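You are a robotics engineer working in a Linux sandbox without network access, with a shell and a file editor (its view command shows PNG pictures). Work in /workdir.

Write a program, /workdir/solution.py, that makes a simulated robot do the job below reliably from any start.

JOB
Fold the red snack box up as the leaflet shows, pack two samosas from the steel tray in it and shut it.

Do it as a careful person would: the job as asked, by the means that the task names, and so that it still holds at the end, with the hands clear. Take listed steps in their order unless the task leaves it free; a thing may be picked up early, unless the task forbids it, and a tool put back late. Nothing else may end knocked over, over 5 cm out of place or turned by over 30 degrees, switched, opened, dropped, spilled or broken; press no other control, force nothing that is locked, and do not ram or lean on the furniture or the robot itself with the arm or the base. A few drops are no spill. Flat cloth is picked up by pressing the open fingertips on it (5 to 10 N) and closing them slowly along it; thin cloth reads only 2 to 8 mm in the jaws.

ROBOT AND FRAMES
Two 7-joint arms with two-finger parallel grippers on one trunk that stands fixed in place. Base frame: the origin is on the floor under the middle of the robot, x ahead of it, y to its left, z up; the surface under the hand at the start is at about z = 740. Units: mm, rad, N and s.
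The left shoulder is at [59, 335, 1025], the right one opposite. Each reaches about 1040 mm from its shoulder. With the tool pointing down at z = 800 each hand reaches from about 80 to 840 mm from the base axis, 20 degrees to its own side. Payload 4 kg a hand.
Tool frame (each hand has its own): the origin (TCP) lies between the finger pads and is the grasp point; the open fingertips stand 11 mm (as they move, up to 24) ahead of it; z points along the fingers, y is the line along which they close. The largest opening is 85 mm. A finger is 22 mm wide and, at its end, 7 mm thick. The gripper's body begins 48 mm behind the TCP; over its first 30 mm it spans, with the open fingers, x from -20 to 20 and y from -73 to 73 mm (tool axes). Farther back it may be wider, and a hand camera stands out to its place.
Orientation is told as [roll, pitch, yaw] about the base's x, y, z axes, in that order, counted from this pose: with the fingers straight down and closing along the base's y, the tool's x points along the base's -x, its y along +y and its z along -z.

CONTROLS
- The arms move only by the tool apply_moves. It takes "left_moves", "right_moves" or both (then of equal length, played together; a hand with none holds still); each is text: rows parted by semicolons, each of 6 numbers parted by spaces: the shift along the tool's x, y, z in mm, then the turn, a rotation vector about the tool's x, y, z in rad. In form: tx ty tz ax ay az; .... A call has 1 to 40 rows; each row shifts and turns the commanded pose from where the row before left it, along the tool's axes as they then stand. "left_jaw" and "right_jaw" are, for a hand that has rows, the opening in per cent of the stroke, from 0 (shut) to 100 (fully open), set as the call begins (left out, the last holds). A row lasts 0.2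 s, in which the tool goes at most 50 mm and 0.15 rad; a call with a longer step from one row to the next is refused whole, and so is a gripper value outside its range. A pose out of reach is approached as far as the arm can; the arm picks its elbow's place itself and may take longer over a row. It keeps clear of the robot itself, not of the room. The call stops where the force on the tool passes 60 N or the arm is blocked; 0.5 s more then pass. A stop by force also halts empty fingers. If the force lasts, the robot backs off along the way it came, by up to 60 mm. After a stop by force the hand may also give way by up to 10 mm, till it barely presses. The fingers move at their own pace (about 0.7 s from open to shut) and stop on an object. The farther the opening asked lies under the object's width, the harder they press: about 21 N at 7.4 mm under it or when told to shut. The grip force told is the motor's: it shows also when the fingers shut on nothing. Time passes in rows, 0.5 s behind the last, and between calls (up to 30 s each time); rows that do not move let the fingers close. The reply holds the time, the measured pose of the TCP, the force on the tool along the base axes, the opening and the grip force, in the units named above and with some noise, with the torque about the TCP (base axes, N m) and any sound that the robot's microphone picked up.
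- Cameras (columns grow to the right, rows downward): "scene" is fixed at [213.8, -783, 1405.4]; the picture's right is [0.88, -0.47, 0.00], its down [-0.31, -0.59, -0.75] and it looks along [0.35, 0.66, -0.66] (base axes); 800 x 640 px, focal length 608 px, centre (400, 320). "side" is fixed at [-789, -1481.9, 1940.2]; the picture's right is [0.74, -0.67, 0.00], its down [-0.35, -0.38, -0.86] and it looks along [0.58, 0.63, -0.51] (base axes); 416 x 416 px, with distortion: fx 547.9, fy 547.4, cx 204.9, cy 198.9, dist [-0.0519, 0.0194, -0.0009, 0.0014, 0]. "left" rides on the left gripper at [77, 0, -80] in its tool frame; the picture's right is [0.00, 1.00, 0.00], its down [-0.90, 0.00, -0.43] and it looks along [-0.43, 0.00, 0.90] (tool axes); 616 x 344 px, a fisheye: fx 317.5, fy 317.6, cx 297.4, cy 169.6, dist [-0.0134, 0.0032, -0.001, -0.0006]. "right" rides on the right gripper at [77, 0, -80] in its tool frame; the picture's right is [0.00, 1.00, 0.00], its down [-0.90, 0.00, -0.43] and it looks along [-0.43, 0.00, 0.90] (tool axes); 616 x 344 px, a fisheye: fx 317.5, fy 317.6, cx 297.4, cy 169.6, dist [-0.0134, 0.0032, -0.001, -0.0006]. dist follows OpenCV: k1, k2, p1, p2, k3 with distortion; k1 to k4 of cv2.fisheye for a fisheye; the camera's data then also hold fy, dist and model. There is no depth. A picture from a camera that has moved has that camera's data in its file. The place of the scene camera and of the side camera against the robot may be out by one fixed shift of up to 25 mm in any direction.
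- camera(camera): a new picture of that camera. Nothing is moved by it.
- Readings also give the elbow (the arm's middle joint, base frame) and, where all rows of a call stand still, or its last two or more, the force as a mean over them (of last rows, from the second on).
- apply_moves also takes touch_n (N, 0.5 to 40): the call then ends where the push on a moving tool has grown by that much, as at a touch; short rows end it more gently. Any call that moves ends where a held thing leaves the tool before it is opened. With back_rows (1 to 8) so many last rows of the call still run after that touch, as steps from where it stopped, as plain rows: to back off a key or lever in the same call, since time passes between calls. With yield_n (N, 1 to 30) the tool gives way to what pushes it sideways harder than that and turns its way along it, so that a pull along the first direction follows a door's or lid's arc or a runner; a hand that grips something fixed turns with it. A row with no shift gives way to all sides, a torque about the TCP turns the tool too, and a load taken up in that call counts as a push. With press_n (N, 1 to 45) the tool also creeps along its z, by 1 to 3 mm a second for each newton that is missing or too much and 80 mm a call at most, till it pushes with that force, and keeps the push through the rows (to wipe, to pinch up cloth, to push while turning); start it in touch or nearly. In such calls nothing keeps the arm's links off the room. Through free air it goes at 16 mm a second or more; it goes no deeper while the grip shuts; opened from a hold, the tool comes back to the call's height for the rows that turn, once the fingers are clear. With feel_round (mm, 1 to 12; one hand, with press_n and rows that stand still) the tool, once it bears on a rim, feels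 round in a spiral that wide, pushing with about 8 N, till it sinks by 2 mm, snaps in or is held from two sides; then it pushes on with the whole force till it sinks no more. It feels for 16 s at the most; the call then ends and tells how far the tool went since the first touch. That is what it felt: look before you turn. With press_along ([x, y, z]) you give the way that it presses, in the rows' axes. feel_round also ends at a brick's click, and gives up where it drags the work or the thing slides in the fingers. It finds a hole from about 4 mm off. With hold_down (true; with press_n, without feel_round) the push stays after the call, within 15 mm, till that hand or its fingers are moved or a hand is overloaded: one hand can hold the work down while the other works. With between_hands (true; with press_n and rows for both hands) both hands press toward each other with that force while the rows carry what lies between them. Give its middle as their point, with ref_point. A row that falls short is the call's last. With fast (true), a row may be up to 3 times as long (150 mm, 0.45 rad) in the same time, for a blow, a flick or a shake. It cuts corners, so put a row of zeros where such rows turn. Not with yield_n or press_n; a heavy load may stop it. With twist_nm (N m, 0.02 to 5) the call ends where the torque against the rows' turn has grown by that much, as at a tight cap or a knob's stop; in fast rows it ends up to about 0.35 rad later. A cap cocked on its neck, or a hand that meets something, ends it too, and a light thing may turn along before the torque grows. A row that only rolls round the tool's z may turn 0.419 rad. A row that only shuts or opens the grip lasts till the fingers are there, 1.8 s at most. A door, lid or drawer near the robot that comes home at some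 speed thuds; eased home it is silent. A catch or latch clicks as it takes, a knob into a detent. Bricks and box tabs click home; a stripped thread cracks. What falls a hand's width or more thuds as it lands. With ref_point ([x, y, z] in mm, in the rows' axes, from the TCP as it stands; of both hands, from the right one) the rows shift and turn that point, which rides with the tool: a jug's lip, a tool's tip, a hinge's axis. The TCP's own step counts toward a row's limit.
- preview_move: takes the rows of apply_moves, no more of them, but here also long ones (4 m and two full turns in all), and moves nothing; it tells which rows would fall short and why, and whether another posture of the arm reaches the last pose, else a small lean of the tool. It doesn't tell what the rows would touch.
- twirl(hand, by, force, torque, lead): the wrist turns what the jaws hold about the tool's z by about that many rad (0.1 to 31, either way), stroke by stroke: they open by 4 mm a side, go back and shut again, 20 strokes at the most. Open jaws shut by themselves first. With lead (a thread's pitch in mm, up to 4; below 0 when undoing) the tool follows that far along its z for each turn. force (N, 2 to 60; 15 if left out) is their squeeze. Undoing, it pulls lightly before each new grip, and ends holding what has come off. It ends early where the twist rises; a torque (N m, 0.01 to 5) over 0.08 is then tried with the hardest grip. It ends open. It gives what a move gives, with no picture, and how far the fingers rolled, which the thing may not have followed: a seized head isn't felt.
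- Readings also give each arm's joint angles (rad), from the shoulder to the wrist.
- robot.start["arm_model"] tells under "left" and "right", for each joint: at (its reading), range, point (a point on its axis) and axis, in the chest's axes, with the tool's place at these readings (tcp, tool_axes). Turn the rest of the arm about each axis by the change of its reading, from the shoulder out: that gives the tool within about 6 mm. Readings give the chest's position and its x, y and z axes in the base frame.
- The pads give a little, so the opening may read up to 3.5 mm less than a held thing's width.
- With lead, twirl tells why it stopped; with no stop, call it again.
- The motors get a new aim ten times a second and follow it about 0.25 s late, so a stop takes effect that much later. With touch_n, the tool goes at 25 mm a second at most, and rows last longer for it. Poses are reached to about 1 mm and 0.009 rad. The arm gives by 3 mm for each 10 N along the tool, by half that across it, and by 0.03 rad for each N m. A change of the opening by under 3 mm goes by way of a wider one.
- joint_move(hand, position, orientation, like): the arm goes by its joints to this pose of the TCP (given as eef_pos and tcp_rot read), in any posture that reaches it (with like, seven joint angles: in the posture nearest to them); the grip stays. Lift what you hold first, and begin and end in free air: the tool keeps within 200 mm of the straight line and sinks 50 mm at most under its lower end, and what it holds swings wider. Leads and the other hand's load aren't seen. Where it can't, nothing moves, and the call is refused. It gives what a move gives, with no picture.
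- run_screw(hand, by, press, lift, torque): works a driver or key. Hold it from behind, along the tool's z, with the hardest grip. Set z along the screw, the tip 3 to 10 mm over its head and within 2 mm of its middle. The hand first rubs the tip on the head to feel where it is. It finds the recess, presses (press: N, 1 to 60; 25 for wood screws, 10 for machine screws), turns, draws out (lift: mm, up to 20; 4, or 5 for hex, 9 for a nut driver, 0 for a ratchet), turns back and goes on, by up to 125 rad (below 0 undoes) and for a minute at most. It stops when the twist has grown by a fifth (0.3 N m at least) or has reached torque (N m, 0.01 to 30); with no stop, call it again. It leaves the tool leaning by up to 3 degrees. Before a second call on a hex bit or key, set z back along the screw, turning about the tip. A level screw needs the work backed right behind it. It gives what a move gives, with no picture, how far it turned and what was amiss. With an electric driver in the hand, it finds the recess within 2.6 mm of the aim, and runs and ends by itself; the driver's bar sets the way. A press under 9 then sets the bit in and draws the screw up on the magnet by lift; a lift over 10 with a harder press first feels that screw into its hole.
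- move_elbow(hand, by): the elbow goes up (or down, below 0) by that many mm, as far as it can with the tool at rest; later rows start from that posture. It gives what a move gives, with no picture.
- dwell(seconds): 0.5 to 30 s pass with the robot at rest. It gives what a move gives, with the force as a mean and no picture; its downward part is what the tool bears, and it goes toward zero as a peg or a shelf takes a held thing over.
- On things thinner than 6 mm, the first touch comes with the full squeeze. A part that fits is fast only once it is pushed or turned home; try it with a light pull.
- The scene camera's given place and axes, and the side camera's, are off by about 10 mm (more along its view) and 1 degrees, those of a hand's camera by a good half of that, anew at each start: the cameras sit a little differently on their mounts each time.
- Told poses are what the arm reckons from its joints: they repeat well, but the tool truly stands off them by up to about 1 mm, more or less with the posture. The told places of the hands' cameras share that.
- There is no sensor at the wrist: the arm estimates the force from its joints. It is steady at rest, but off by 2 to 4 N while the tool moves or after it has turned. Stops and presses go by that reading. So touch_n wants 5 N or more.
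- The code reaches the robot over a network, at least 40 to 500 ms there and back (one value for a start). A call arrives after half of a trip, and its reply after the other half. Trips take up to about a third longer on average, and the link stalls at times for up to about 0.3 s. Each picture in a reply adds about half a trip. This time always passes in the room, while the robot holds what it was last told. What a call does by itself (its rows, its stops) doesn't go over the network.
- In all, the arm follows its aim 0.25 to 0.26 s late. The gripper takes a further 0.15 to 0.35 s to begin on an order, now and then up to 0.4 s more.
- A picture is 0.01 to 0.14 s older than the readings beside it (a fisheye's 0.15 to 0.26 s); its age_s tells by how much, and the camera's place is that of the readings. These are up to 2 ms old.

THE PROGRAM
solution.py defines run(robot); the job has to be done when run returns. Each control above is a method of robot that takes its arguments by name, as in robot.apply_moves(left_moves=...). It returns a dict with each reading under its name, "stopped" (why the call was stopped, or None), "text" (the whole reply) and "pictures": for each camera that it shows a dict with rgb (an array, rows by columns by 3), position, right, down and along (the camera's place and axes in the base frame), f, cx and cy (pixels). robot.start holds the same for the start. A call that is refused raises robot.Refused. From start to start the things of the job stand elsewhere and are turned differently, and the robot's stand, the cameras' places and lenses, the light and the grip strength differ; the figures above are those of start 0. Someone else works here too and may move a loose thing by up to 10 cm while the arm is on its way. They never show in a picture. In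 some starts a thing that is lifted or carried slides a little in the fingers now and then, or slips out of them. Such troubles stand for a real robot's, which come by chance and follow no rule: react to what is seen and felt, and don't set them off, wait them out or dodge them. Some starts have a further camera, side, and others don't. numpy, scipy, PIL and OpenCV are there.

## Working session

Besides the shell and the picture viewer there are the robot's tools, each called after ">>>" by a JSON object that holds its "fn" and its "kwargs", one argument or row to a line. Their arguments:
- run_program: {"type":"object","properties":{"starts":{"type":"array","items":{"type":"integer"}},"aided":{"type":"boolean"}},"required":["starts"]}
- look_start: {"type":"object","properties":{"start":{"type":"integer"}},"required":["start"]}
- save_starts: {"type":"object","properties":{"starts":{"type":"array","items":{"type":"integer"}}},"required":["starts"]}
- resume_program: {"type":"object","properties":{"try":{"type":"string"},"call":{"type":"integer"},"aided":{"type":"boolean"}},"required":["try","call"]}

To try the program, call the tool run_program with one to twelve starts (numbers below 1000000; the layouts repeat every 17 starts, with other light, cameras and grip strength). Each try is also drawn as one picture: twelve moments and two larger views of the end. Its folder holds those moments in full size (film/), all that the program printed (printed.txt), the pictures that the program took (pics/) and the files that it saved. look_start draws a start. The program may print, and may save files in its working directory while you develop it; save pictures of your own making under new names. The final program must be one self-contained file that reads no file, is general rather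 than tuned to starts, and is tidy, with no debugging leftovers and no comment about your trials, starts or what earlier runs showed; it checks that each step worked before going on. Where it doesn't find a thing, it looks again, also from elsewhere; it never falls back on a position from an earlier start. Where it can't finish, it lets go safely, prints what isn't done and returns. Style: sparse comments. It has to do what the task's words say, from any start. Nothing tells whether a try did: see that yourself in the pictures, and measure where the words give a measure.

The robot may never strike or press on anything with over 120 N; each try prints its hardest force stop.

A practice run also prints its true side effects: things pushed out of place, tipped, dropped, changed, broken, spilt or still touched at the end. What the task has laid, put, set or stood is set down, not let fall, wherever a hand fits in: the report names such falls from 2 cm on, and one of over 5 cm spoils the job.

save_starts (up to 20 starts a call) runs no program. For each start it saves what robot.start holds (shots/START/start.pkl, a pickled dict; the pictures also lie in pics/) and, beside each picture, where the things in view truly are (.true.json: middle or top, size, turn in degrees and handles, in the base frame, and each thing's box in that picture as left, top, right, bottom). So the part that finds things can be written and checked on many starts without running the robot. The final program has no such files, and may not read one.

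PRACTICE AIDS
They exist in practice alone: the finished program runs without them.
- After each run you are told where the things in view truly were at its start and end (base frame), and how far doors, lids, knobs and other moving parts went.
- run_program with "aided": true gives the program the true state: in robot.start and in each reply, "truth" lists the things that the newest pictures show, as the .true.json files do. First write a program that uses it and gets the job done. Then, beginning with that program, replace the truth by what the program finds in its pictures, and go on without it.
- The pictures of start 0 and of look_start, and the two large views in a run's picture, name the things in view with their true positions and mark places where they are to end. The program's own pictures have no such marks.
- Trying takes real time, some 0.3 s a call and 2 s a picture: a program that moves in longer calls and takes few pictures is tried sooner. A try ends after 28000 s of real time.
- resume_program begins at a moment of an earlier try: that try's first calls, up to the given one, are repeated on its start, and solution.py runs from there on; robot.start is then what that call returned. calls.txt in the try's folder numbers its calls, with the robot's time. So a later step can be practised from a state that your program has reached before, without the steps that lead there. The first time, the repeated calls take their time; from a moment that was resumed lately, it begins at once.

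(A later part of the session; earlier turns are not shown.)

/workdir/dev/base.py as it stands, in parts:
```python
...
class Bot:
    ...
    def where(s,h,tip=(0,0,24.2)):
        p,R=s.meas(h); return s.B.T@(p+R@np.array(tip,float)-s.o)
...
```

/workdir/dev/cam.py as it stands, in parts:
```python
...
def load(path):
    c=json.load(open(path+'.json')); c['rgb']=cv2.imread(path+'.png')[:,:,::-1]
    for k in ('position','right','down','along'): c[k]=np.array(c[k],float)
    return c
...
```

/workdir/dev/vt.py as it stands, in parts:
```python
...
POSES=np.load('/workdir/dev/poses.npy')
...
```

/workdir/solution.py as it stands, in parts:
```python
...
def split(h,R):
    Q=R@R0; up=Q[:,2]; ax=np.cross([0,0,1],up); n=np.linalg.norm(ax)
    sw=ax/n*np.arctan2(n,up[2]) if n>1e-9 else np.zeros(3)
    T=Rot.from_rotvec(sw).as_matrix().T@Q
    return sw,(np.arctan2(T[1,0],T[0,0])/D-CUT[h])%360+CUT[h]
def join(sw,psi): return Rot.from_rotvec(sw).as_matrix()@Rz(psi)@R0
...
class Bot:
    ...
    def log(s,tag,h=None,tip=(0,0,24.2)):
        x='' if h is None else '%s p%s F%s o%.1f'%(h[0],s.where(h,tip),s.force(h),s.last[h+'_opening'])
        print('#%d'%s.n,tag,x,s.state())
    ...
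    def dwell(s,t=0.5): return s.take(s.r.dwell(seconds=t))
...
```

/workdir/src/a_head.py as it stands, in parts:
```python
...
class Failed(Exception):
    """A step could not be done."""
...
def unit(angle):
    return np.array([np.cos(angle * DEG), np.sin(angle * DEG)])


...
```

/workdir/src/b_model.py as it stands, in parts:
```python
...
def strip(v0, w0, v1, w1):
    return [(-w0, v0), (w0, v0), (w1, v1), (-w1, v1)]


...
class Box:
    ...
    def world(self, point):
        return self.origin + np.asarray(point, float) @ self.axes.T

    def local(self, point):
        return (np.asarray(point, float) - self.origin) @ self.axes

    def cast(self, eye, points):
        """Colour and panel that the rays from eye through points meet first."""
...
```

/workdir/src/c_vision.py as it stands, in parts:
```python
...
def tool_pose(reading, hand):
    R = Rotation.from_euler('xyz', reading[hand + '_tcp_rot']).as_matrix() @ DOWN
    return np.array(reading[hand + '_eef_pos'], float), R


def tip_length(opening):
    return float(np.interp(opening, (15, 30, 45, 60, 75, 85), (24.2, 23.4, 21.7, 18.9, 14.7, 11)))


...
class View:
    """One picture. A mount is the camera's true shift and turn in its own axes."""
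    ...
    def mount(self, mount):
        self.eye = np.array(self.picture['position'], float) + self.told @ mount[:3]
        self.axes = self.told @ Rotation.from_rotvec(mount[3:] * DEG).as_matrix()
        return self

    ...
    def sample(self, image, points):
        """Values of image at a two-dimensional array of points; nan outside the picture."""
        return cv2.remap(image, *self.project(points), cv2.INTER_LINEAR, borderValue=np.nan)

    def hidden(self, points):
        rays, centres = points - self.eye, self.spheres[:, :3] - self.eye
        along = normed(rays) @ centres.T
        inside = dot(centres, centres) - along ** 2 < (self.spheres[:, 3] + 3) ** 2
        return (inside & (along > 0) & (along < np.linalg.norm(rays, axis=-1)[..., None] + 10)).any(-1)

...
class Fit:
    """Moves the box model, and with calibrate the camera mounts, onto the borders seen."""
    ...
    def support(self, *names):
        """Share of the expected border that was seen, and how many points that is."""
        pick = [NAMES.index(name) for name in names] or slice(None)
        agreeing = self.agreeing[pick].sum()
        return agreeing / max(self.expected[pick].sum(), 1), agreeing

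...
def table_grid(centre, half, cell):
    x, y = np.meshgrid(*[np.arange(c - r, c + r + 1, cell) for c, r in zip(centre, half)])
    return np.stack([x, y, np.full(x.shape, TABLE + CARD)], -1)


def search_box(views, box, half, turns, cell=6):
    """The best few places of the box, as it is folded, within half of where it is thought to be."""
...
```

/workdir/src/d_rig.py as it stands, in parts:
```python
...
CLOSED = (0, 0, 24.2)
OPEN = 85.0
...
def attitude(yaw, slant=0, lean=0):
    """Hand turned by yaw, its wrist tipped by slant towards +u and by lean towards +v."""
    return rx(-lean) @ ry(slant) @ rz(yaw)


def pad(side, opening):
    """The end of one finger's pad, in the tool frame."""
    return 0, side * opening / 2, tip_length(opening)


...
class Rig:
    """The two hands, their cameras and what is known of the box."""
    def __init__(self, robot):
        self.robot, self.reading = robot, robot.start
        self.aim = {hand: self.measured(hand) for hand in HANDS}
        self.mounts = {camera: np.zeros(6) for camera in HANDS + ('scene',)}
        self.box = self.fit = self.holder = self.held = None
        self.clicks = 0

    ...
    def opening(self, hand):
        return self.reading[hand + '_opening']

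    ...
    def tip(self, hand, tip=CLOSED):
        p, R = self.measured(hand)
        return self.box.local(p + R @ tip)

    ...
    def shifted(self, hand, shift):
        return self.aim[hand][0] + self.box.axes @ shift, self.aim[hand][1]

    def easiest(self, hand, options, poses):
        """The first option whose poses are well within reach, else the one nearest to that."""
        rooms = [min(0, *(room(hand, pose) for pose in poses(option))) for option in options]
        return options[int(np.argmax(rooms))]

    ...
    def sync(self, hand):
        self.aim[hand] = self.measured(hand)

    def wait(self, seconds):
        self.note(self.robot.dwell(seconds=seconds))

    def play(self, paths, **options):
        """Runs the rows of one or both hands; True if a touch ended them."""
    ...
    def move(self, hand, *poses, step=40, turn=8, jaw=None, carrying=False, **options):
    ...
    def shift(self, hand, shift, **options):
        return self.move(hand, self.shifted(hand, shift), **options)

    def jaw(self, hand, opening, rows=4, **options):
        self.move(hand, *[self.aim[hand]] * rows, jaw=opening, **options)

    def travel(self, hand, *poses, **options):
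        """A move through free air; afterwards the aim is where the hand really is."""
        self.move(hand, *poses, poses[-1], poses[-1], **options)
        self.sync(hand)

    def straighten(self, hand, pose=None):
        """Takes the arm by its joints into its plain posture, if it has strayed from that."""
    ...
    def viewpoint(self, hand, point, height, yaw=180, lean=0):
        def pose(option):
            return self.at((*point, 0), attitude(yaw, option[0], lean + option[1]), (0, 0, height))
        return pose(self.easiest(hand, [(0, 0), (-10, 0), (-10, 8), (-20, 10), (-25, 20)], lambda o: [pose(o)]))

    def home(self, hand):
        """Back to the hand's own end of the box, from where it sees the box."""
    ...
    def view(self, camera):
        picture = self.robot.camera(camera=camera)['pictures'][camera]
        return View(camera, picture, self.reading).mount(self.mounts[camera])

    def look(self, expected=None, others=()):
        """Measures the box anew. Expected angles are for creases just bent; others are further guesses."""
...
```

View /workdir/pics/s.png

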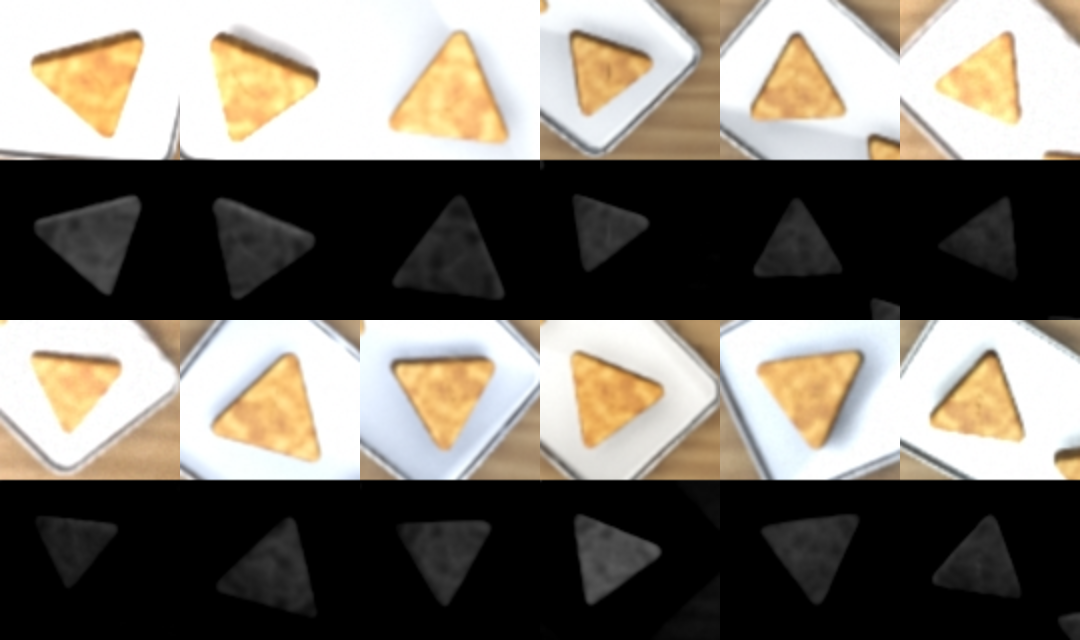

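```bash
cd /workdir; cat >> src/c_vision.py <<'E'
def bare_wood(view):
    return ((view.warmth > 0.33) & (view.redness < 0.45) & (view.yellowness > 0.18)
            & (view.yellowness < 0.6)).astype(np.float32)


SAMOSA = 20.5


def find_samosas(view, centre, half, cell):
    """Yellow triangles as (middle, direction of one tip), the clearest first."""
    wood = bare_wood(view) > 0
    wood = np.median(view.yellowness[wood]) if wood.mean() > 0.05 else 0.33
    area = table_grid(centre, (half, half), cell)
    image = np.minimum(*[view.sample(view.yellowness, area + (0, 0, h)) for h in (2, 19)]) - wood
    image = np.where(np.isnan(image) | view.hidden(area), 0, np.clip(image, -0.15, 0.25)).astype(np.float32)
    spots = table_grid((0, 0), np.full(2, cell * np.ceil(48 / cell)), cell)[..., :2]
    scores = []
    for angle in range(0, 120, 5):
        sides = spots @ np.array([-unit(angle + k) for k in (0, 120, 240)]).T - SAMOSA
        out = sides.max(-1)
        near = np.linalg.norm(spots, axis=-1) < 34
        masks = [near & (out < -1), near & (out < 0) & (out > -4)]
        masks += [near & (sides[..., k] == out) & (out > 0) & (out < 5) for k in range(3)]
        body, rim, *around = [cv2.filter2D(image, -1, np.float32(m / m.sum())) for m in masks]
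        clear = (body > 0.05) & (rim - np.max(around, 0) > 0.04)
        scores.append(np.where(clear, rim - np.mean(around, 0), 0))
    scores, found = np.array(scores), []
    while scores.max() > 0.07:
        k, row, col = np.unravel_index(scores.argmax(), scores.shape)
        found.append((area[row, col, :2], 5 * k))
        scores[:, np.linalg.norm(area - area[row, col], axis=-1) < 40] = 0
    return found


E
cat > /tmp/p.py <<'E'
exec(open('/workdir/dev/vt.py').read())
for s in range(17):
    st=pickle.load(open('/workdir/shots/%d/start.pkl'%s,'rb')); out=''
    T={tuple(t['centre'][:2]):t['yaw'] for f in glob.glob('/workdir/shots/%d/pics/*.true.json'%s) for t in json.load(open(f))['things'] if t['name']=='samosa'}
    for c in ('scene','left','right'):
        v=View(c,st['pictures'][c],st); t=time.time()
        F=find_samosas(v,(500,100),500,2.5); out+=' %s:'%c[0]
        for p,a in F:
            k=min(T,key=lambda k:np.linalg.norm(p-k)); out+=' (%d %d %d)'%(*(p-k),(a-T[k])%120)
    print(s,out,'%.1f'%(time.time()-t))
E
python3 /tmp/p.py
```

```text
0  s: (28 -7 94) (33 -5 89) l: (5 0 89) (3 -15 89) r: (0 -27 84) (-2 -13 89) 0.6
1  s: (-22 -6 92) (-38 -8 92) l: (15 -1 92) (-3 -3 92) r: (7 6 92) (-5 -5 92) 0.6
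2  s: (-27 -13 91) (-14 -3 91) l: (6 7 91) r: (-4 -8 91) (3 4 91) 0.6
3  s: (-29 -8 87) (-17 8 92) l: (10 8 92) (-6 -11 87) r: (-4 -11 87) (10 1 92) 0.6
4  s: l: (-6 6 91) r: (-4 -9 91) (3 8 91) 0.6
5  s: (10 8 89) (20 27 89) l: (5 10 89) (-7 -9 89) r: 0.6
6  s: (-8 -17 92) (-23 -36 92) l: (1 -2 92) (-5 -18 92) r: (4 -5 87) (-8 -18 92) 0.6
7  s: (-20 33 87) (-35 36 92) l: (-5 6 92) (2 -4 87) r: (-2 -4 92) 0.7
8  s: (-33 1 91) (-42 -14 91) l: (-3 8 91) (-17 -14 91) r: (-5 3 91) (6 23 91) 0.7
9  s: (25 19 88) (12 15 88) l: (-7 -7 88) (13 4 93) r: (-7 10 88) (8 16 88) 0.7
10  s: l: (-9 0 93) r: 0.7
11  s: (-46 20 93) (-31 19 88) l: (-13 -2 88) (6 -5 93) r: (6 -8 88) (-13 -12 88) 0.6
12  s: (-24 -5 92) (-15 -13 92) l: r: (0 2 92) 0.6
13  s: (-16 -9 89) (-6 -19 94) l: (3 6 89) (3 1 94) r: (13 -34 94) (8 -6 89) 0.6
14  s: (-1 70 88) (-39 -27 48) l: (1 7 93) (-5 -4 88) r: (0 20 88) 0.6
15  s: (-23 31 92) (-7 12 87) l: (12 0 87) (0 11 92) r: (2 7 92) 0.6
16  s: (-28 15 90) (-14 0 90) l: (5 -12 90) (-3 5 90) r: (8 -7 90) (0 8 90) 0.6
```

```bash
cd /workdir; sed -i 's/^SAMOSA = 20.5/SAMOSA = 19.5/' src/c_vision.py
cat > src/f_job.py <<'E'
# ---------------------------------------------------------------- the whole job

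PARK = {LEFT: (380, 380, 1050), RIGHT: (380, -480, 1050)}
SURVEY = {RIGHT: (((0, -130), 250, 100), ((50, -80), 250, 180), ((0, -40), 250, 260), ((0, -100), 130, 180)),
          LEFT: (((0, 0), 250, 100), ((50, 40), 250, 180), ((0, 60), 250, 250), ((0, 100), 130, 180))}
FLAT = np.r_[40, 40, 10, np.full(len(STATE) - 3, 0.05)]
LONG_FIT = (20, 20, 12, 8, 5, 4, 4, 4)


def parked(hand):
    return np.array(PARK[hand], float), rz(180) @ DOWN


def find_blank(views):
    middle = Box(np.r_[450, -150, np.zeros(len(STATE) - 2)])
    return search_box(views, middle, np.array((252, 300)), range(-66, 67, 6))


def survey(rig):
    """Finds the flat blank and calibrates the cameras on it. Returns the hands' views."""
    views = [View(camera, rig.robot.start['pictures'][camera], rig.reading) for camera in rig.mounts]
    for hand in HANDS:
        rig.straighten(hand, parked(hand))
    for _ in range(3):
        rig.wait(0.5)
        scenes = [rig.view('scene')]
        rig.box = find_blank(views + scenes)[0]
        views = []
        for hand, spots in SURVEY.items():
            for point, height, yaw in spots:
                rig.travel(hand, rig.viewpoint(hand, point, height, yaw - rig.box['turn']), jaw=OPEN)
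                rig.wait(0.5)
                views.append(rig.view(hand))
            scenes.append(rig.view('scene'))
            rig.travel(hand, parked(hand))
        fit = max((Fit(views, box, FLAT, rig.mounts, True, LONG_FIT) for box in find_blank(views)), key=Fit.score)
        if min(Fit([view], fit.box, FLAT / 100, fit.mounts, spans=(4,)).support()[0] for view in views) > 0.6:
            break
        views = views[-3:]
    else:
        raise Failed('the flat box was not found')
    seen = search_box(scenes, fit.box, np.array((90, 90)), [fit.box['turn']])[0]
    mounts = dict(fit.mounts, scene=np.r_[(fit.box.origin - seen.origin) @ scenes[0].told, 0, 0, 0])
    scene = Fit(scenes, fit.box, FLAT / 1000, mounts, True, LONG_FIT)
    rig.box, rig.mounts = fit.box, scene.mounts
    if scene.support()[0] < 0.6:
        del rig.mounts['scene']
    return [view.mount(rig.mounts[view.camera]) for view in views]


def handy_place(box, views):
    """Where on the free table the blank lies best for both arms, with a free way there."""
    cell = 4
    area = table_grid(box.origin[:2], (480, 640), cell)
    free = np.uint8(box.cast(box.origin + (0, 0, 1e5), area.reshape(-1, 3))[1].reshape(area.shape[:2]) >= 0)
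    free = cv2.dilate(free, np.ones((5, 5), np.uint8))
    for view in views:
        wood = np.uint8((view.sample(bare_wood(view), area - (0, 0, CARD)) > 0.5) & ~view.hidden(area))
        free |= cv2.morphologyEx(wood, cv2.MORPH_OPEN, np.ones((3, 3), np.uint8))
    free = cv2.morphologyEx(free, cv2.MORPH_CLOSE, np.ones((2, 2), np.uint8))
    space = cell * cv2.distanceTransform(np.pad(free, 1), cv2.DIST_L2, 5)[1:-1, 1:-1]
    rim = np.vstack([panel.marks[::4, :2] for panel in PANELS.values()])

    def clearance(places):
        c, s = unit(places[:, 2:])
        x = places[:, :1] + c * rim[:, 0] - s * rim[:, 1] - area[0, 0, 0]
        y = places[:, 1:2] + s * rim[:, 0] + c * rim[:, 1] - area[0, 0, 1]
        return space[np.clip(y / cell + 0.5, 0, space.shape[0] - 1).astype(int),
                     np.clip(x / cell + 0.5, 0, space.shape[1] - 1).astype(int)].min(1)

    here = box.values[:3]
    steps = np.stack(np.meshgrid(np.arange(-180, 181, 6), np.arange(-120, 121, 12), np.arange(-42, 43, 3)), -1)
    places = here + steps.reshape(-1, 3)
    x, y, turn = places.T
    cost = (((x - 435 + 1.8 * turn) / 22) ** 2 + ((turn + 6) / 9) ** 2 + (np.maximum(np.abs(y + 100) - 60, 0) / 50) ** 2
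            + (np.maximum(40 - clearance(places), 0) / 9) ** 2)
    moved = np.abs(places - here) @ (1, 1, 4)
    cost += (moved > 0) * 1.2 + moved / 400
    least = min(12, clearance(here[None])[0] - cell)
    return next(p for p in places[np.argsort(cost)] if clearance(np.linspace(here, p, 12)).min() >= least)


def slide_blank(rig, place):
    """Both hands press lightly on the blank and take it to the place."""
    spots = {LEFT: (0, 115), RIGHT: (0, -220)}
    boxes = [Box(np.r_[p, rig.box.values[3:]]) for p in np.linspace(rig.box.values[:3], place, 30)]

    def at(hand, box, h, slant):
        R = box.axes @ attitude(180 - boxes[0]['turn'], slant) @ DOWN
        return box.world((*spots[hand], h)) - R @ CLOSED, R

    slants = {hand: rig.easiest(hand, (0, 10, -10, -20), lambda k: [at(hand, boxes[i], 0, k) for i in (0, -1)])
              for hand in HANDS}
    for hand in HANDS:
        rig.travel(hand, at(hand, boxes[0], 150, slants[hand]), jaw=0)
    if rig.look() > 12:
        return
    for hand in HANDS:
        rig.move(hand, at(hand, boxes[0], 16, slants[hand]))
        rig.shift(hand, (0, 0, -20), step=3, touch_n=5)
    heights = {hand: rig.tip(hand)[2] for hand in HANDS}
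    rig.play({hand: [at(hand, box, min(heights[hand], 6) - 5, slants[hand]) for box in boxes[:1] + boxes] for hand in HANDS})
    rig.play({hand: [rig.shifted(hand, (0, 0, up)) for up in (5, 20, 50, 90, 130)] for hand in HANDS})
    rig.box = boxes[-1]
    for hand in HANDS:
        rig.home(hand)
    rig.look()


def make_room(rig, views):
    place = handy_place(rig.box, views)
    for _ in range(2):
        if np.abs(rig.box.values[:3] - place) @ (1, 1, 4) > 16:
            slide_blank(rig, place)
    for hand in HANDS:
        rig.home(hand)


def samosas_seen(rig, centre, half=400, cell=2.5):
    rig.wait(0.5)
    return find_samosas(rig.view(LEFT), centre, half, cell)


def corners(rig, samosa):
    middle, angle = samosa
    return rig.box.local([np.r_[middle + (2 * SAMOSA - 2) * unit(angle + k), TABLE] for k in (0, 120, 240)])[:, :2]


def packed(rig, samosa):
    """It lies in the box, clear of where the wings and the flap come down."""
    u, v = corners(rig, samosa).T
    return np.abs(u).max() < 82 and v.min() > -86 and v.max() < 72


def look_in_box(rig):
    rig.travel(LEFT, rig.viewpoint(LEFT, (-30, 30), 170), jaw=OPEN)
    return [s for s in samosas_seen(rig, rig.box.origin[:2], 130, 1.5) if np.abs(corners(rig, s).mean(0)).max() < 95]


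def find_loose_samosa(rig):
    for point in ((0, 300), (-120, 420), (120, 420), (-150, 100), (150, 100)):
        rig.travel(LEFT, rig.viewpoint(LEFT, point, 230), jaw=OPEN)
        for samosa in samosas_seen(rig, rig.box.world((*point, 0))[:2]):
            if not packed(rig, samosa):
                return samosa
    raise Failed('no further samosa was found')


def samosa_grip(rig, samosa, others, height):
    """A pose with one pad at a tip and the other at the side opposite, the fingers clear of other things."""
    def cost(angle):
        fingers = np.array([samosa[0] + r * unit(angle) for r in (52, -35)])
        clear = [np.linalg.norm(fingers - middle, axis=1).min() - 45 for middle, _ in others]
        u, v = np.abs(rig.box.local(np.c_[fingers, (0, 0)])[:, :2]).T
        clear += list(np.abs(np.maximum(u - SIDE_U, v - EAR_V)) - 25)
        return abs(angle % 180 - 90) / 30 - min(min(clear), 18)

    angle = min(samosa[1] + np.array((0, 120, 240)), key=cost)
    return np.r_[samosa[0] + (SAMOSA / 2 - 1) * unit(angle), TABLE + height], rz(angle % 180 + 90) @ DOWN


def carry_samosa(rig, samosa, place):
    others = []
    for _ in range(4):
        rig.travel(LEFT, samosa_grip(rig, samosa, others, 120), jaw=76)
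        before, seen = samosa[0], samosas_seen(rig, samosa[0], 180, 1)
        if not seen:
            return
        samosa, *others = sorted(seen, key=lambda s: np.linalg.norm(s[0] - before))
        if np.linalg.norm(samosa[0] - before) < 6:
            break
    else:
        return
    rig.travel(LEFT, samosa_grip(rig, samosa, others, 70))
    if rig.move(LEFT, samosa_grip(rig, samosa, others, 26), step=5, touch_n=8):
        rig.shift(LEFT, (0, 0, 90))
        return
    rig.jaw(LEFT, 50, 6)
    slant = rig.easiest(LEFT, (0, -10, -20), lambda k: [rig.at((*place, 26), attitude(180, k), (0, 0, 0))])

    def over(height):
        return rig.at((*place, height), attitude(180, slant), (0, 0, 0))

    try:
        rig.shift(LEFT, (0, 0, 70), step=15, carrying=True)
        if rig.opening(LEFT) > 51:
            rig.move(LEFT, over(96), step=25, carrying=True)
            rig.move(LEFT, over(50), step=12, carrying=True)
            rig.move(LEFT, over(24.5), step=3, touch_n=5, carrying=True)
    except Slipped:
        pass
    rig.jaw(LEFT, 68)
    rig.shift(LEFT, (0, 0, 80), step=20)


def pack_samosas(rig, extra):
    for _ in range(6):
        inside = look_in_box(rig)
        good = [corners(rig, s).mean(0) for s in inside if packed(rig, s)]
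        rig.packed = len(good)
        if rig.packed >= 2:
            break
        samosa = next((s for s in inside if not packed(rig, s)), None) or find_loose_samosa(rig)
        places = [(38, -6), (-38, -6)]
        carry_samosa(rig, samosa, max(places, key=lambda p: min([np.linalg.norm(g - p) for g in good], default=0)))
    rig.home(LEFT)
    rig.look()


def bent(name, angle):
    return lambda rig: rig.box[name] > angle


def front_rolled(rig):
    return rig.box['front'] > 30 and rig.box['top'] + rig.box['inner'] > 45


def front_locked(rig):
    return rig.box['front'] > 83 and rig.box['top'] + rig.box['inner'] > 160


def lid_shut(rig):
    return rig.box['back'] > 80 and rig.box['back'] + rig.box['lid'] > 175


PLAN = [('raise a side', fold_side, (s,), bent(('side', s), 72)) for s in (-1, 1)]
PLAN += [('turn an ear in', fold_ear, (s, e), bent(('ear', s, e), 70 if e > 0 else 82)) for e in (-1, 1) for s in (1, -1)]
PLAN += [('roll the front wall', fold_front, (), front_rolled),
         ('lock the front wall', lock_front, (), front_locked),
         ('raise the back wall', fold_back, (), bent('back', 33))]
PLAN += [('bend a wing', roll_wing, (s,), bent(('wing', s), 52)) for s in (1, -1)]
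PLAN += [('crease a wing', pinch_wing, (s,), bent(('wing', s), 86)) for s in (-1, 1)]
PLAN += [('bend the flap', roll_flap, (), bent('flap', 40)),
         ('pack two samosas', pack_samosas, (), lambda rig: rig.packed >= 2),
         ('shut the lid', shut_lid, (), lid_shut)]


def retreat(rig):
    """Lets go of everything and takes both hands clear."""
    for hand in sorted(HANDS, key=lambda h: h == rig.holder):
        if hand != rig.holder:
            rig.sync(hand)
            rig.jaw(hand, min(OPEN, rig.opening(hand) + 20))
            rig.move(hand, (rig.aim[hand][0] - 50 * rig.aim[hand][1][:, 2], rig.aim[hand][1]), step=10)
        rig.home(hand)


def perform(rig, what, step, args, done):
    for extra in (0, 3, 6):
        try:
            if not done(rig):
                step(rig, *args, extra)
        except Blocked:
            retreat(rig)
            rig.look()
        if done(rig):
            return
    raise Failed('could not ' + what)


def run(robot):
    rig = Rig(robot)
    try:
        make_room(rig, survey(rig))
        for entry in PLAN:
            perform(rig, *entry)
        print('The box is folded, holds two samosas and is shut.')
    except (Failed, Blocked, robot.Refused) as trouble:
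        print('The job is not done:', trouble)
E
sed -i 's/        self.clicks = 0\n\n    def measured/XX/; s/^        self.clicks = 0$/        self.clicks = self.packed = 0/' src/d_rig.py
cat > dev/debug.py <<'E'


# ================= dev only
import pickle as _pk, base64 as _b64, traceback as _tb
np.set_printoptions(precision=1, suppress=True, linewidth=200)
_TN={'left side':('side',1),'right side':('side',-1),'left front ear':('ear',1,1),'right front ear':('ear',-1,1),'left back ear':('ear',1,-1),'right back ear':('ear',-1,-1),'front wall':'front','wall top':'top','inner wall':'inner','back wall':'back','lid':'lid','left lid wing':('wing',1),'right lid wing':('wing',-1),'lid flap':'flap'}
_SH=dict(zip(_TN.values(),'Sf Sn Eff Efn Ebf Ebn F T I B Lid Wf Wn Tk'.split()))
_GEO={'back wall':(0,-91.6),'front wall':(0,91.6),'left side':(96.5,0),'right side':(-96.5,0)}
class _G: n=0; truth={}; other=[]; views=[]; log=None; looks=0; rig=None; pose=None
def _out(*a):
    _G.log.write(' '.join(map(str,a))+'\n'); _G.log.flush()
def _take(r):
    if 'truth' not in r: return
    T={t['name'][14:]:t for t in r['truth'] if t['name'].startswith('red snack')}
    _G.other=[t for t in r['truth'] if not t['name'].startswith('red snack')]
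    for k,t in T.items():
        if k in _TN: _G.truth[_TN[k]]=t['now']
    if '' in T:
        A=np.array([(0,0)]+[_GEO[k] for k in _GEO if k in T],float); P=np.array([T['']['centre'][:2]]+[T[k]['pivot'][:2] for k in _GEO if k in T],float)
        a=A-A.mean(0);p=P-P.mean(0)
        th=np.arctan2((a[:,0]*p[:,1]-a[:,1]*p[:,0]).sum(),(a*p).sum())/DEG if len(A)>2 else T['']['yaw']%360-180
        _G.pose=np.r_[P.mean(0)-rz(th)[:2,:2]@A.mean(0),th]; _G.tilt=T['']['tilt']
class _Proxy:
    def __init__(s,r): s.r=r; s.start=r.start; s.Refused=r.Refused; _take(r.start)
    def __getattr__(s,k):
        def f(**kw):
            _G.n+=1; old=dict(_G.truth); r=getattr(s.r,k)(**kw); _take(r); g=_G.rig
            msg=[l[:160] for l in r['text'].split('\n') if not l.startswith(('t:','left_','right_','chest','left joints','right joints','taken','stops so far')) and 'as much as was asked' not in l]
            if k!='camera' and g.box is not None:
                h=LEFT if 'left_moves' in kw or kw.get('hand')==LEFT else RIGHT if 'right_moves' in kw or kw.get('hand')==RIGHT else _G.hand
                _G.hand=h; p,R=tool_pose(r,h); fr=_tb.extract_stack(); who=[x for x in fr if x.name not in ('f','play','move','shift','jaw','travel','wait','note','<lambda>')][-1]
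                ch=' '.join('%s=%.0f'%(_SH[q],v) for q,v in _G.truth.items() if abs(v-old.get(q,0))>0.7)
                d='' if _G.pose is None else 'box%s%s'%(np.r_[g.box.local(np.r_[_G.pose[:2],0])[:2],_G.pose[2]-g.box['turn']],' tilt%s'%_G.tilt if _G.tilt else '')
                _out('  #%d %s:%d %s%s F%s o%.0f'%(_G.n,who.name,who.lineno,h[0],g.box.local(p+R@(0,0,tip_length(r[h+'_opening']))).round(),(np.array(r[h+'_contact_force'])@g.box.axes).round(),r[h+'_opening']),ch,d,*msg,k if k=='joint_move' else '')
            elif msg: _out('  #%d'%_G.n,*msg)
            return r
        return f
_G.hand=RIGHT
def _report(rig,tag):
    b=rig.box; s='LOOK #%d %s'%(_G.n,tag)
    if _G.pose is not None: s+=' err%s'%(b.values[:3]-_G.pose)
    s+=' '+' '.join('%s=%.0f%s'%(_SH[k],b[k],'(%.0f)'%_G.truth[k] if k in _G.truth and abs(_G.truth[k]-b[k])>2.5 else '') for k in _SH if abs(b[k])>3 or abs(_G.truth.get(k,0))>3)
    if rig.fit: s+=' sup %.2f/%d'%rig.fit.support()
    _out(s)
_view=Rig.view
def _v(s,c):
    v=_view(s,c); _G.views.append((c,v.picture,{k:x for k,x in s.reading.items() if k not in('pictures','truth','arm_model')})); return v
Rig.view=_v
def _dump(rig,**kw):
    _pk.dump(dict(views=_G.views,mounts=rig.mounts,box=rig.box.values,truth=dict(_G.truth),pose=_G.pose,other=_G.other,**kw),open('look%03d.pkl'%_G.n,'wb')); _G.views=[]
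_look=Rig.look
def _l(s,expected=None,others=(),**kw):
    before=s.box.values
    try: return _look(s,expected,others,**kw)
    finally: _dump(s,before=before,expected=expected,others=others); _report(s,'*' if expected else '')
Rig.look=_l
_survey=survey
def survey(rig):
    try: return _survey(rig)
    finally: _dump(rig); _report(rig,'survey %s'%rig.box.values[:3]); _out(rig.mounts)
_handy=handy_place
def handy_place(box,views):
    p=_handy(box,views); _out('PLACE',p); return p
_seen=samosas_seen
def samosas_seen(rig,*a,**k):
    r=_seen(rig,*a,**k); _dump(rig,args=a)
    _out('SAMOSAS #%d'%_G.n,[(p,q) for p,q in r],'true',[(np.array(t['centre'])+np.r_[8.6*unit(t['yaw']-90),0],(t['yaw']+90)%120,t['tilt']) for t in _G.other if t['name']=='samosa']); return r
_retreat=retreat
def retreat(rig):
    _out('RETREAT',_tb.format_exc().strip().split('\n')[-1]); print('retreat at',_G.n); _retreat(rig)
_perform=perform
def perform(rig,*e):
    k=[i for i,x in enumerate(PLAN) if x[1:3]==e[1:3]][0]
    if k<FIRST: return
    if k>LAST: raise Failed('dev stop')
    _pk.dump({q:(v.values if q=='box' else v) for q,v in vars(rig).items() if q not in('robot','fit','reading')},open('state%02d.pkl'%k,'wb'))
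    _out('STEP %d call %d %s %s t=%.0f'%(k,_G.n,e[1].__name__,e[2],rig.reading['t']),'J',*[(np.array(rig.reading[h+'_joint angles'])/DEG).round() for h in HANDS])
    step=e[1]
    def wrapped(*a):
        if a[-1]: _out('RETRY',k); print('retry',step.__name__,a[1:])
        return step(*a)
    _perform(rig,e[0],wrapped,*e[2:])
_init=Rig.__init__
def _i(s,robot):
    if 'left_eef_pos' not in robot.start: robot.start=robot.dwell(seconds=0.5)
    _init(s,robot); _G.rig=s
    if SAVED:
        vars(s).update(_pk.loads(_b64.b64decode(SAVED))); s.box=Box(s.box)
Rig.__init__=_i
_run=run
def run(robot):
    global survey,make_room
    _G.log=open('log.txt','w'); _G.n=CALL; p=_Proxy(robot); _G.rig=type('x',(),dict(box=None))
    if SAVED: survey=make_room=lambda *a:None
    _run(p); _out('END',_G.n,{_SH[k]:v for k,v in _G.truth.items()})
E
cat > mk.py <<'E'
#!/usr/bin/env python3
"""mk.py final | mk.py [last] | mk.py RUN STEP [last]  (prints the call to resume from)"""
import sys,glob,base64,re,py_compile
src=''.join(open(f).read() for f in sorted(glob.glob('/workdir/src/*.py')))
a=sys.argv[1:]
if a!=['final']:
    saved,first,call=None,0,0
    if len(a)>=2:
        run=sorted(glob.glob('/workdir/runs/%s*'%a[0]))[-1]; first=int(a[1]); a=a[2:]
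        saved=base64.b64encode(open(run+'/state%02d.pkl'%first,'rb').read()).decode()
        call=int(re.search(r'STEP %d call (\d+)'%first,open(run+'/log.txt').read())[1]); print('resume',run.split('/')[-1],call)
    src+=open('/workdir/dev/debug.py').read()+'SAVED,FIRST,LAST,CALL=%r,%d,%d,%d\n'%(saved,first,int(a[0]) if a else 99,call)
open('/workdir/solution.py','w').write(src); py_compile.compile('/workdir/solution.py',doraise=True)
E
chmod +x mk.py
cat > /tmp/p.py <<'E'
exec(open('/workdir/dev/vt.py').read())
for f in 'def': exec(open(glob.glob('/workdir/src/%s_*.py'%f)[0]).read())
sp=np.r_[30,30,5,np.full(14,0.01)]
for run,T in (('055_start9',(498,-157.6,17.18)),('054_start7',POSES[7]),('054_start14',POSES[14])):
    d=pickle.load(open('/workdir/runs/%s/data.pkl'%run,'rb'))
    V=[View(x['cam'],x['pic'],x['last']) for x in d if x['tag']=='view']
    t=time.time(); B=find_blank(V); t1=time.time()-t
    f=Fit(V,B[0],sp,Z,True,LONG_FIT); t=time.time()
    print(T,f.box.values[:3],handy_place(f.box,V),t1,time.time()-t)
E
python3 /tmp/p.py; ./mk.py
```

```text
(498, -157.6, 17.18) [ 497.16 -159.2    17.06] [ 515.16 -159.2    -0.94] 4.5542895793914795 0.6355917453765869
[431.67 -73.34 -27.68] [429.84 -73.99 -27.5 ] [429.84 -25.99  -6.5 ] 6.386588096618652 0.6371068954467773
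[411.38 -45.63   1.8 ] [412.18 -46.38   1.83] [442.18 -46.38  -4.17] 6.182584285736084 0.6021733283996582
```

```bash
cd /workdir && ls && wc -l src/*.py dev/debug.py mk.py && cat mk.py dev/debug.py
```

```text
__pycache__
dev
mk.py
mk.sh
pics
runs
shots
solution.py
src
start0
   50 src/a_head.py
  127 src/b_model.py
  232 src/c_vision.py
  244 src/d_rig.py
  303 src/e_steps.py
  269 src/f_job.py
   95 dev/debug.py
   13 mk.py
 1333 total
#!/usr/bin/env python3
"""mk.py final | mk.py [last] | mk.py RUN STEP [last]  (prints the call to resume from)"""
import sys,glob,base64,re,py_compile
src=''.join(open(f).read() for f in sorted(glob.glob('/workdir/src/*.py')))
a=sys.argv[1:]
if a!=['final']:
    saved,first,call=None,0,0
    if len(a)>=2:
        run=sorted(glob.glob('/workdir/runs/%s*'%a[0]))[-1]; first=int(a[1]); a=a[2:]
        saved=base64.b64encode(open(run+'/state%02d.pkl'%first,'rb').read()).decode()
        call=int(re.search(r'STEP %d call (\d+)'%first,open(run+'/log.txt').read())[1]); print('resume',run.split('/')[-1],call)
    src+=open('/workdir/dev/debug.py').read()+'SAVED,FIRST,LAST,CALL=%r,%d,%d,%d\n'%(saved,first,int(a[0]) if a else 99,call)
open('/workdir/solution.py','w').write(src); py_compile.compile('/workdir/solution.py',doraise=True)


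# ================= dev only
import pickle as _pk, base64 as _b64, traceback as _tb
np.set_printoptions(precision=1, suppress=True, linewidth=200)
_TN={'left side':('side',1),'right side':('side',-1),'left front ear':('ear',1,1),'right front ear':('ear',-1,1),'left back ear':('ear',1,-1),'right back ear':('ear',-1,-1),'front wall':'front','wall top':'top','inner wall':'inner','back wall':'back','lid':'lid','left lid wing':('wing',1),'right lid wing':('wing',-1),'lid flap':'flap'}
_SH=dict(zip(_TN.values(),'Sf Sn Eff Efn Ebf Ebn F T I B Lid Wf Wn Tk'.split()))
_GEO={'back wall':(0,-91.6),'front wall':(0,91.6),'left side':(96.5,0),'right side':(-96.5,0)}
class _G: n=0; truth={}; other=[]; views=[]; log=None; looks=0; rig=None; pose=None
def _out(*a):
    _G.log.write(' '.join(map(str,a))+'\n'); _G.log.flush()
def _take(r):
    if 'truth' not in r: return
    T={t['name'][14:]:t for t in r['truth'] if t['name'].startswith('red snack')}
    _G.other=[t for t in r['truth'] if not t['name'].startswith('red snack')]
    for k,t in T.items():
        if k in _TN: _G.truth[_TN[k]]=t['now']
    if '' in T:
        A=np.array([(0,0)]+[_GEO[k] for k in _GEO if k in T],float); P=np.array([T['']['centre'][:2]]+[T[k]['pivot'][:2] for k in _GEO if k in T],float)
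        a=A-A.mean(0);p=P-P.mean(0)
        th=np.arctan2((a[:,0]*p[:,1]-a[:,1]*p[:,0]).sum(),(a*p).sum())/DEG if len(A)>2 else T['']['yaw']%360-180
        _G.pose=np.r_[P.mean(0)-rz(th)[:2,:2]@A.mean(0),th]; _G.tilt=T['']['tilt']
class _Proxy:
    def __init__(s,r): s.r=r; s.start=r.start; s.Refused=r.Refused; _take(r.start)
    def __getattr__(s,k):
        def f(**kw):
            _G.n+=1; old=dict(_G.truth); r=getattr(s.r,k)(**kw); _take(r); g=_G.rig
            msg=[l[:160] for l in r['text'].split('\n') if not l.startswith(('t:','left_','right_','chest','left joints','right joints','taken','stops so far')) and 'as much as was asked' not in l]
            if k!='camera' and g.box is not None:
                h=LEFT if 'left_moves' in kw or kw.get('hand')==LEFT else RIGHT if 'right_moves' in kw or kw.get('hand')==RIGHT else _G.hand
                _G.hand=h; p,R=tool_pose(r,h); fr=_tb.extract_stack(); who=[x for x in fr if x.name not in ('f','play','move','shift','jaw','travel','wait','note','<lambda>')][-1]
                ch=' '.join('%s=%.0f'%(_SH[q],v) for q,v in _G.truth.items() if abs(v-old.get(q,0))>0.7)
                d='' if _G.pose is None else 'box%s%s'%(np.r_[g.box.local(np.r_[_G.pose[:2],0])[:2],_G.pose[2]-g.box['turn']],' tilt%s'%_G.tilt if _G.tilt else '')
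                _out('  #%d %s:%d %s%s F%s o%.0f'%(_G.n,who.name,who.lineno,h[0],g.box.local(p+R@(0,0,tip_length(r[h+'_opening']))).round(),(np.array(r[h+'_contact_force'])@g.box.axes).round(),r[h+'_opening']),ch,d,*msg,k if k=='joint_move' else '')
            elif msg: _out('  #%d'%_G.n,*msg)
            return r
        return f
_G.hand=RIGHT
def _report(rig,tag):
    b=rig.box; s='LOOK #%d %s'%(_G.n,tag)
    if _G.pose is not None: s+=' err%s'%(b.values[:3]-_G.pose)
    s+=' '+' '.join('%s=%.0f%s'%(_SH[k],b[k],'(%.0f)'%_G.truth[k] if k in _G.truth and abs(_G.truth[k]-b[k])>2.5 else '') for k in _SH if abs(b[k])>3 or abs(_G.truth.get(k,0))>3)
    if rig.fit: s+=' sup %.2f/%d'%rig.fit.support()
    _out(s)
_view=Rig.view
def _v(s,c):
    v=_view(s,c); _G.views.append((c,v.picture,{k:x for k,x in s.reading.items() if k not in('pictures','truth','arm_model')})); return v
Rig.view=_v
def _dump(rig,**kw):
    _pk.dump(dict(views=_G.views,mounts=rig.mounts,box=rig.box.values,truth=dict(_G.truth),pose=_G.pose,other=_G.other,**kw),open('look%03d.pkl'%_G.n,'wb')); _G.views=[]
_look=Rig.look
def _l(s,expected=None,others=(),**kw):
    before=s.box.values
    try: return _look(s,expected,others,**kw)
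    finally: _dump(s,before=before,expected=expected,others=others); _report(s,'*' if expected else '')
Rig.look=_l
_survey=survey
def survey(rig):
    try: return _survey(rig)
    finally: _dump(rig); _report(rig,'survey %s'%rig.box.values[:3]); _out(rig.mounts)
_handy=handy_place
def handy_place(box,views):
    p=_handy(box,views); _out('PLACE',p); return p
_seen=samosas_seen
def samosas_seen(rig,*a,**k):
    r=_seen(rig,*a,**k); _dump(rig,args=a)
    _out('SAMOSAS #%d'%_G.n,[(p,q) for p,q in r],'true',[(np.array(t['centre'])+np.r_[8.6*unit(t['yaw']-90),0],(t['yaw']+90)%120,t['tilt']) for t in _G.other if t['name']=='samosa']); return r
_retreat=retreat
def retreat(rig):
    _out('RETREAT',_tb.format_exc().strip().split('\n')[-1]); print('retreat at',_G.n); _retreat(rig)
_perform=perform
def perform(rig,*e):
    k=[i for i,x in enumerate(PLAN) if x[1:3]==e[1:3]][0]
    if k<FIRST: return
    if k>LAST: raise Failed('dev stop')
    _pk.dump({q:(v.values if q=='box' else v) for q,v in vars(rig).items() if q not in('robot','fit','reading')},open('state%02d.pkl'%k,'wb'))
    _out('STEP %d call %d %s %s t=%.0f'%(k,_G.n,e[1].__name__,e[2],rig.reading['t']),'J',*[(np.array(rig.reading[h+'_joint angles'])/DEG).round() for h in HANDS])
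    step=e[1]
    def wrapped(*a):
        if a[-1]: _out('RETRY',k); print('retry',step.__name__,a[1:])
        return step(*a)
    _perform(rig,e[0],wrapped,*e[2:])
_init=Rig.__init__
def _i(s,robot):
    if 'left_eef_pos' not in robot.start: robot.start=robot.dwell(seconds=0.5)
    _init(s,robot); _G.rig=s
    if SAVED:
        vars(s).update(_pk.loads(_b64.b64decode(SAVED))); s.box=Box(s.box)
Rig.__init__=_i
_run=run
def run(robot):
    global survey,make_room
    _G.log=open('log.txt','w'); _G.n=CALL; p=_Proxy(robot); _G.rig=type('x',(),dict(box=None))
    if SAVED: survey=make_room=lambda *a:None
    _run(p); _out('END',_G.n,{_SH[k]:v for k,v in _G.truth.items()})
```

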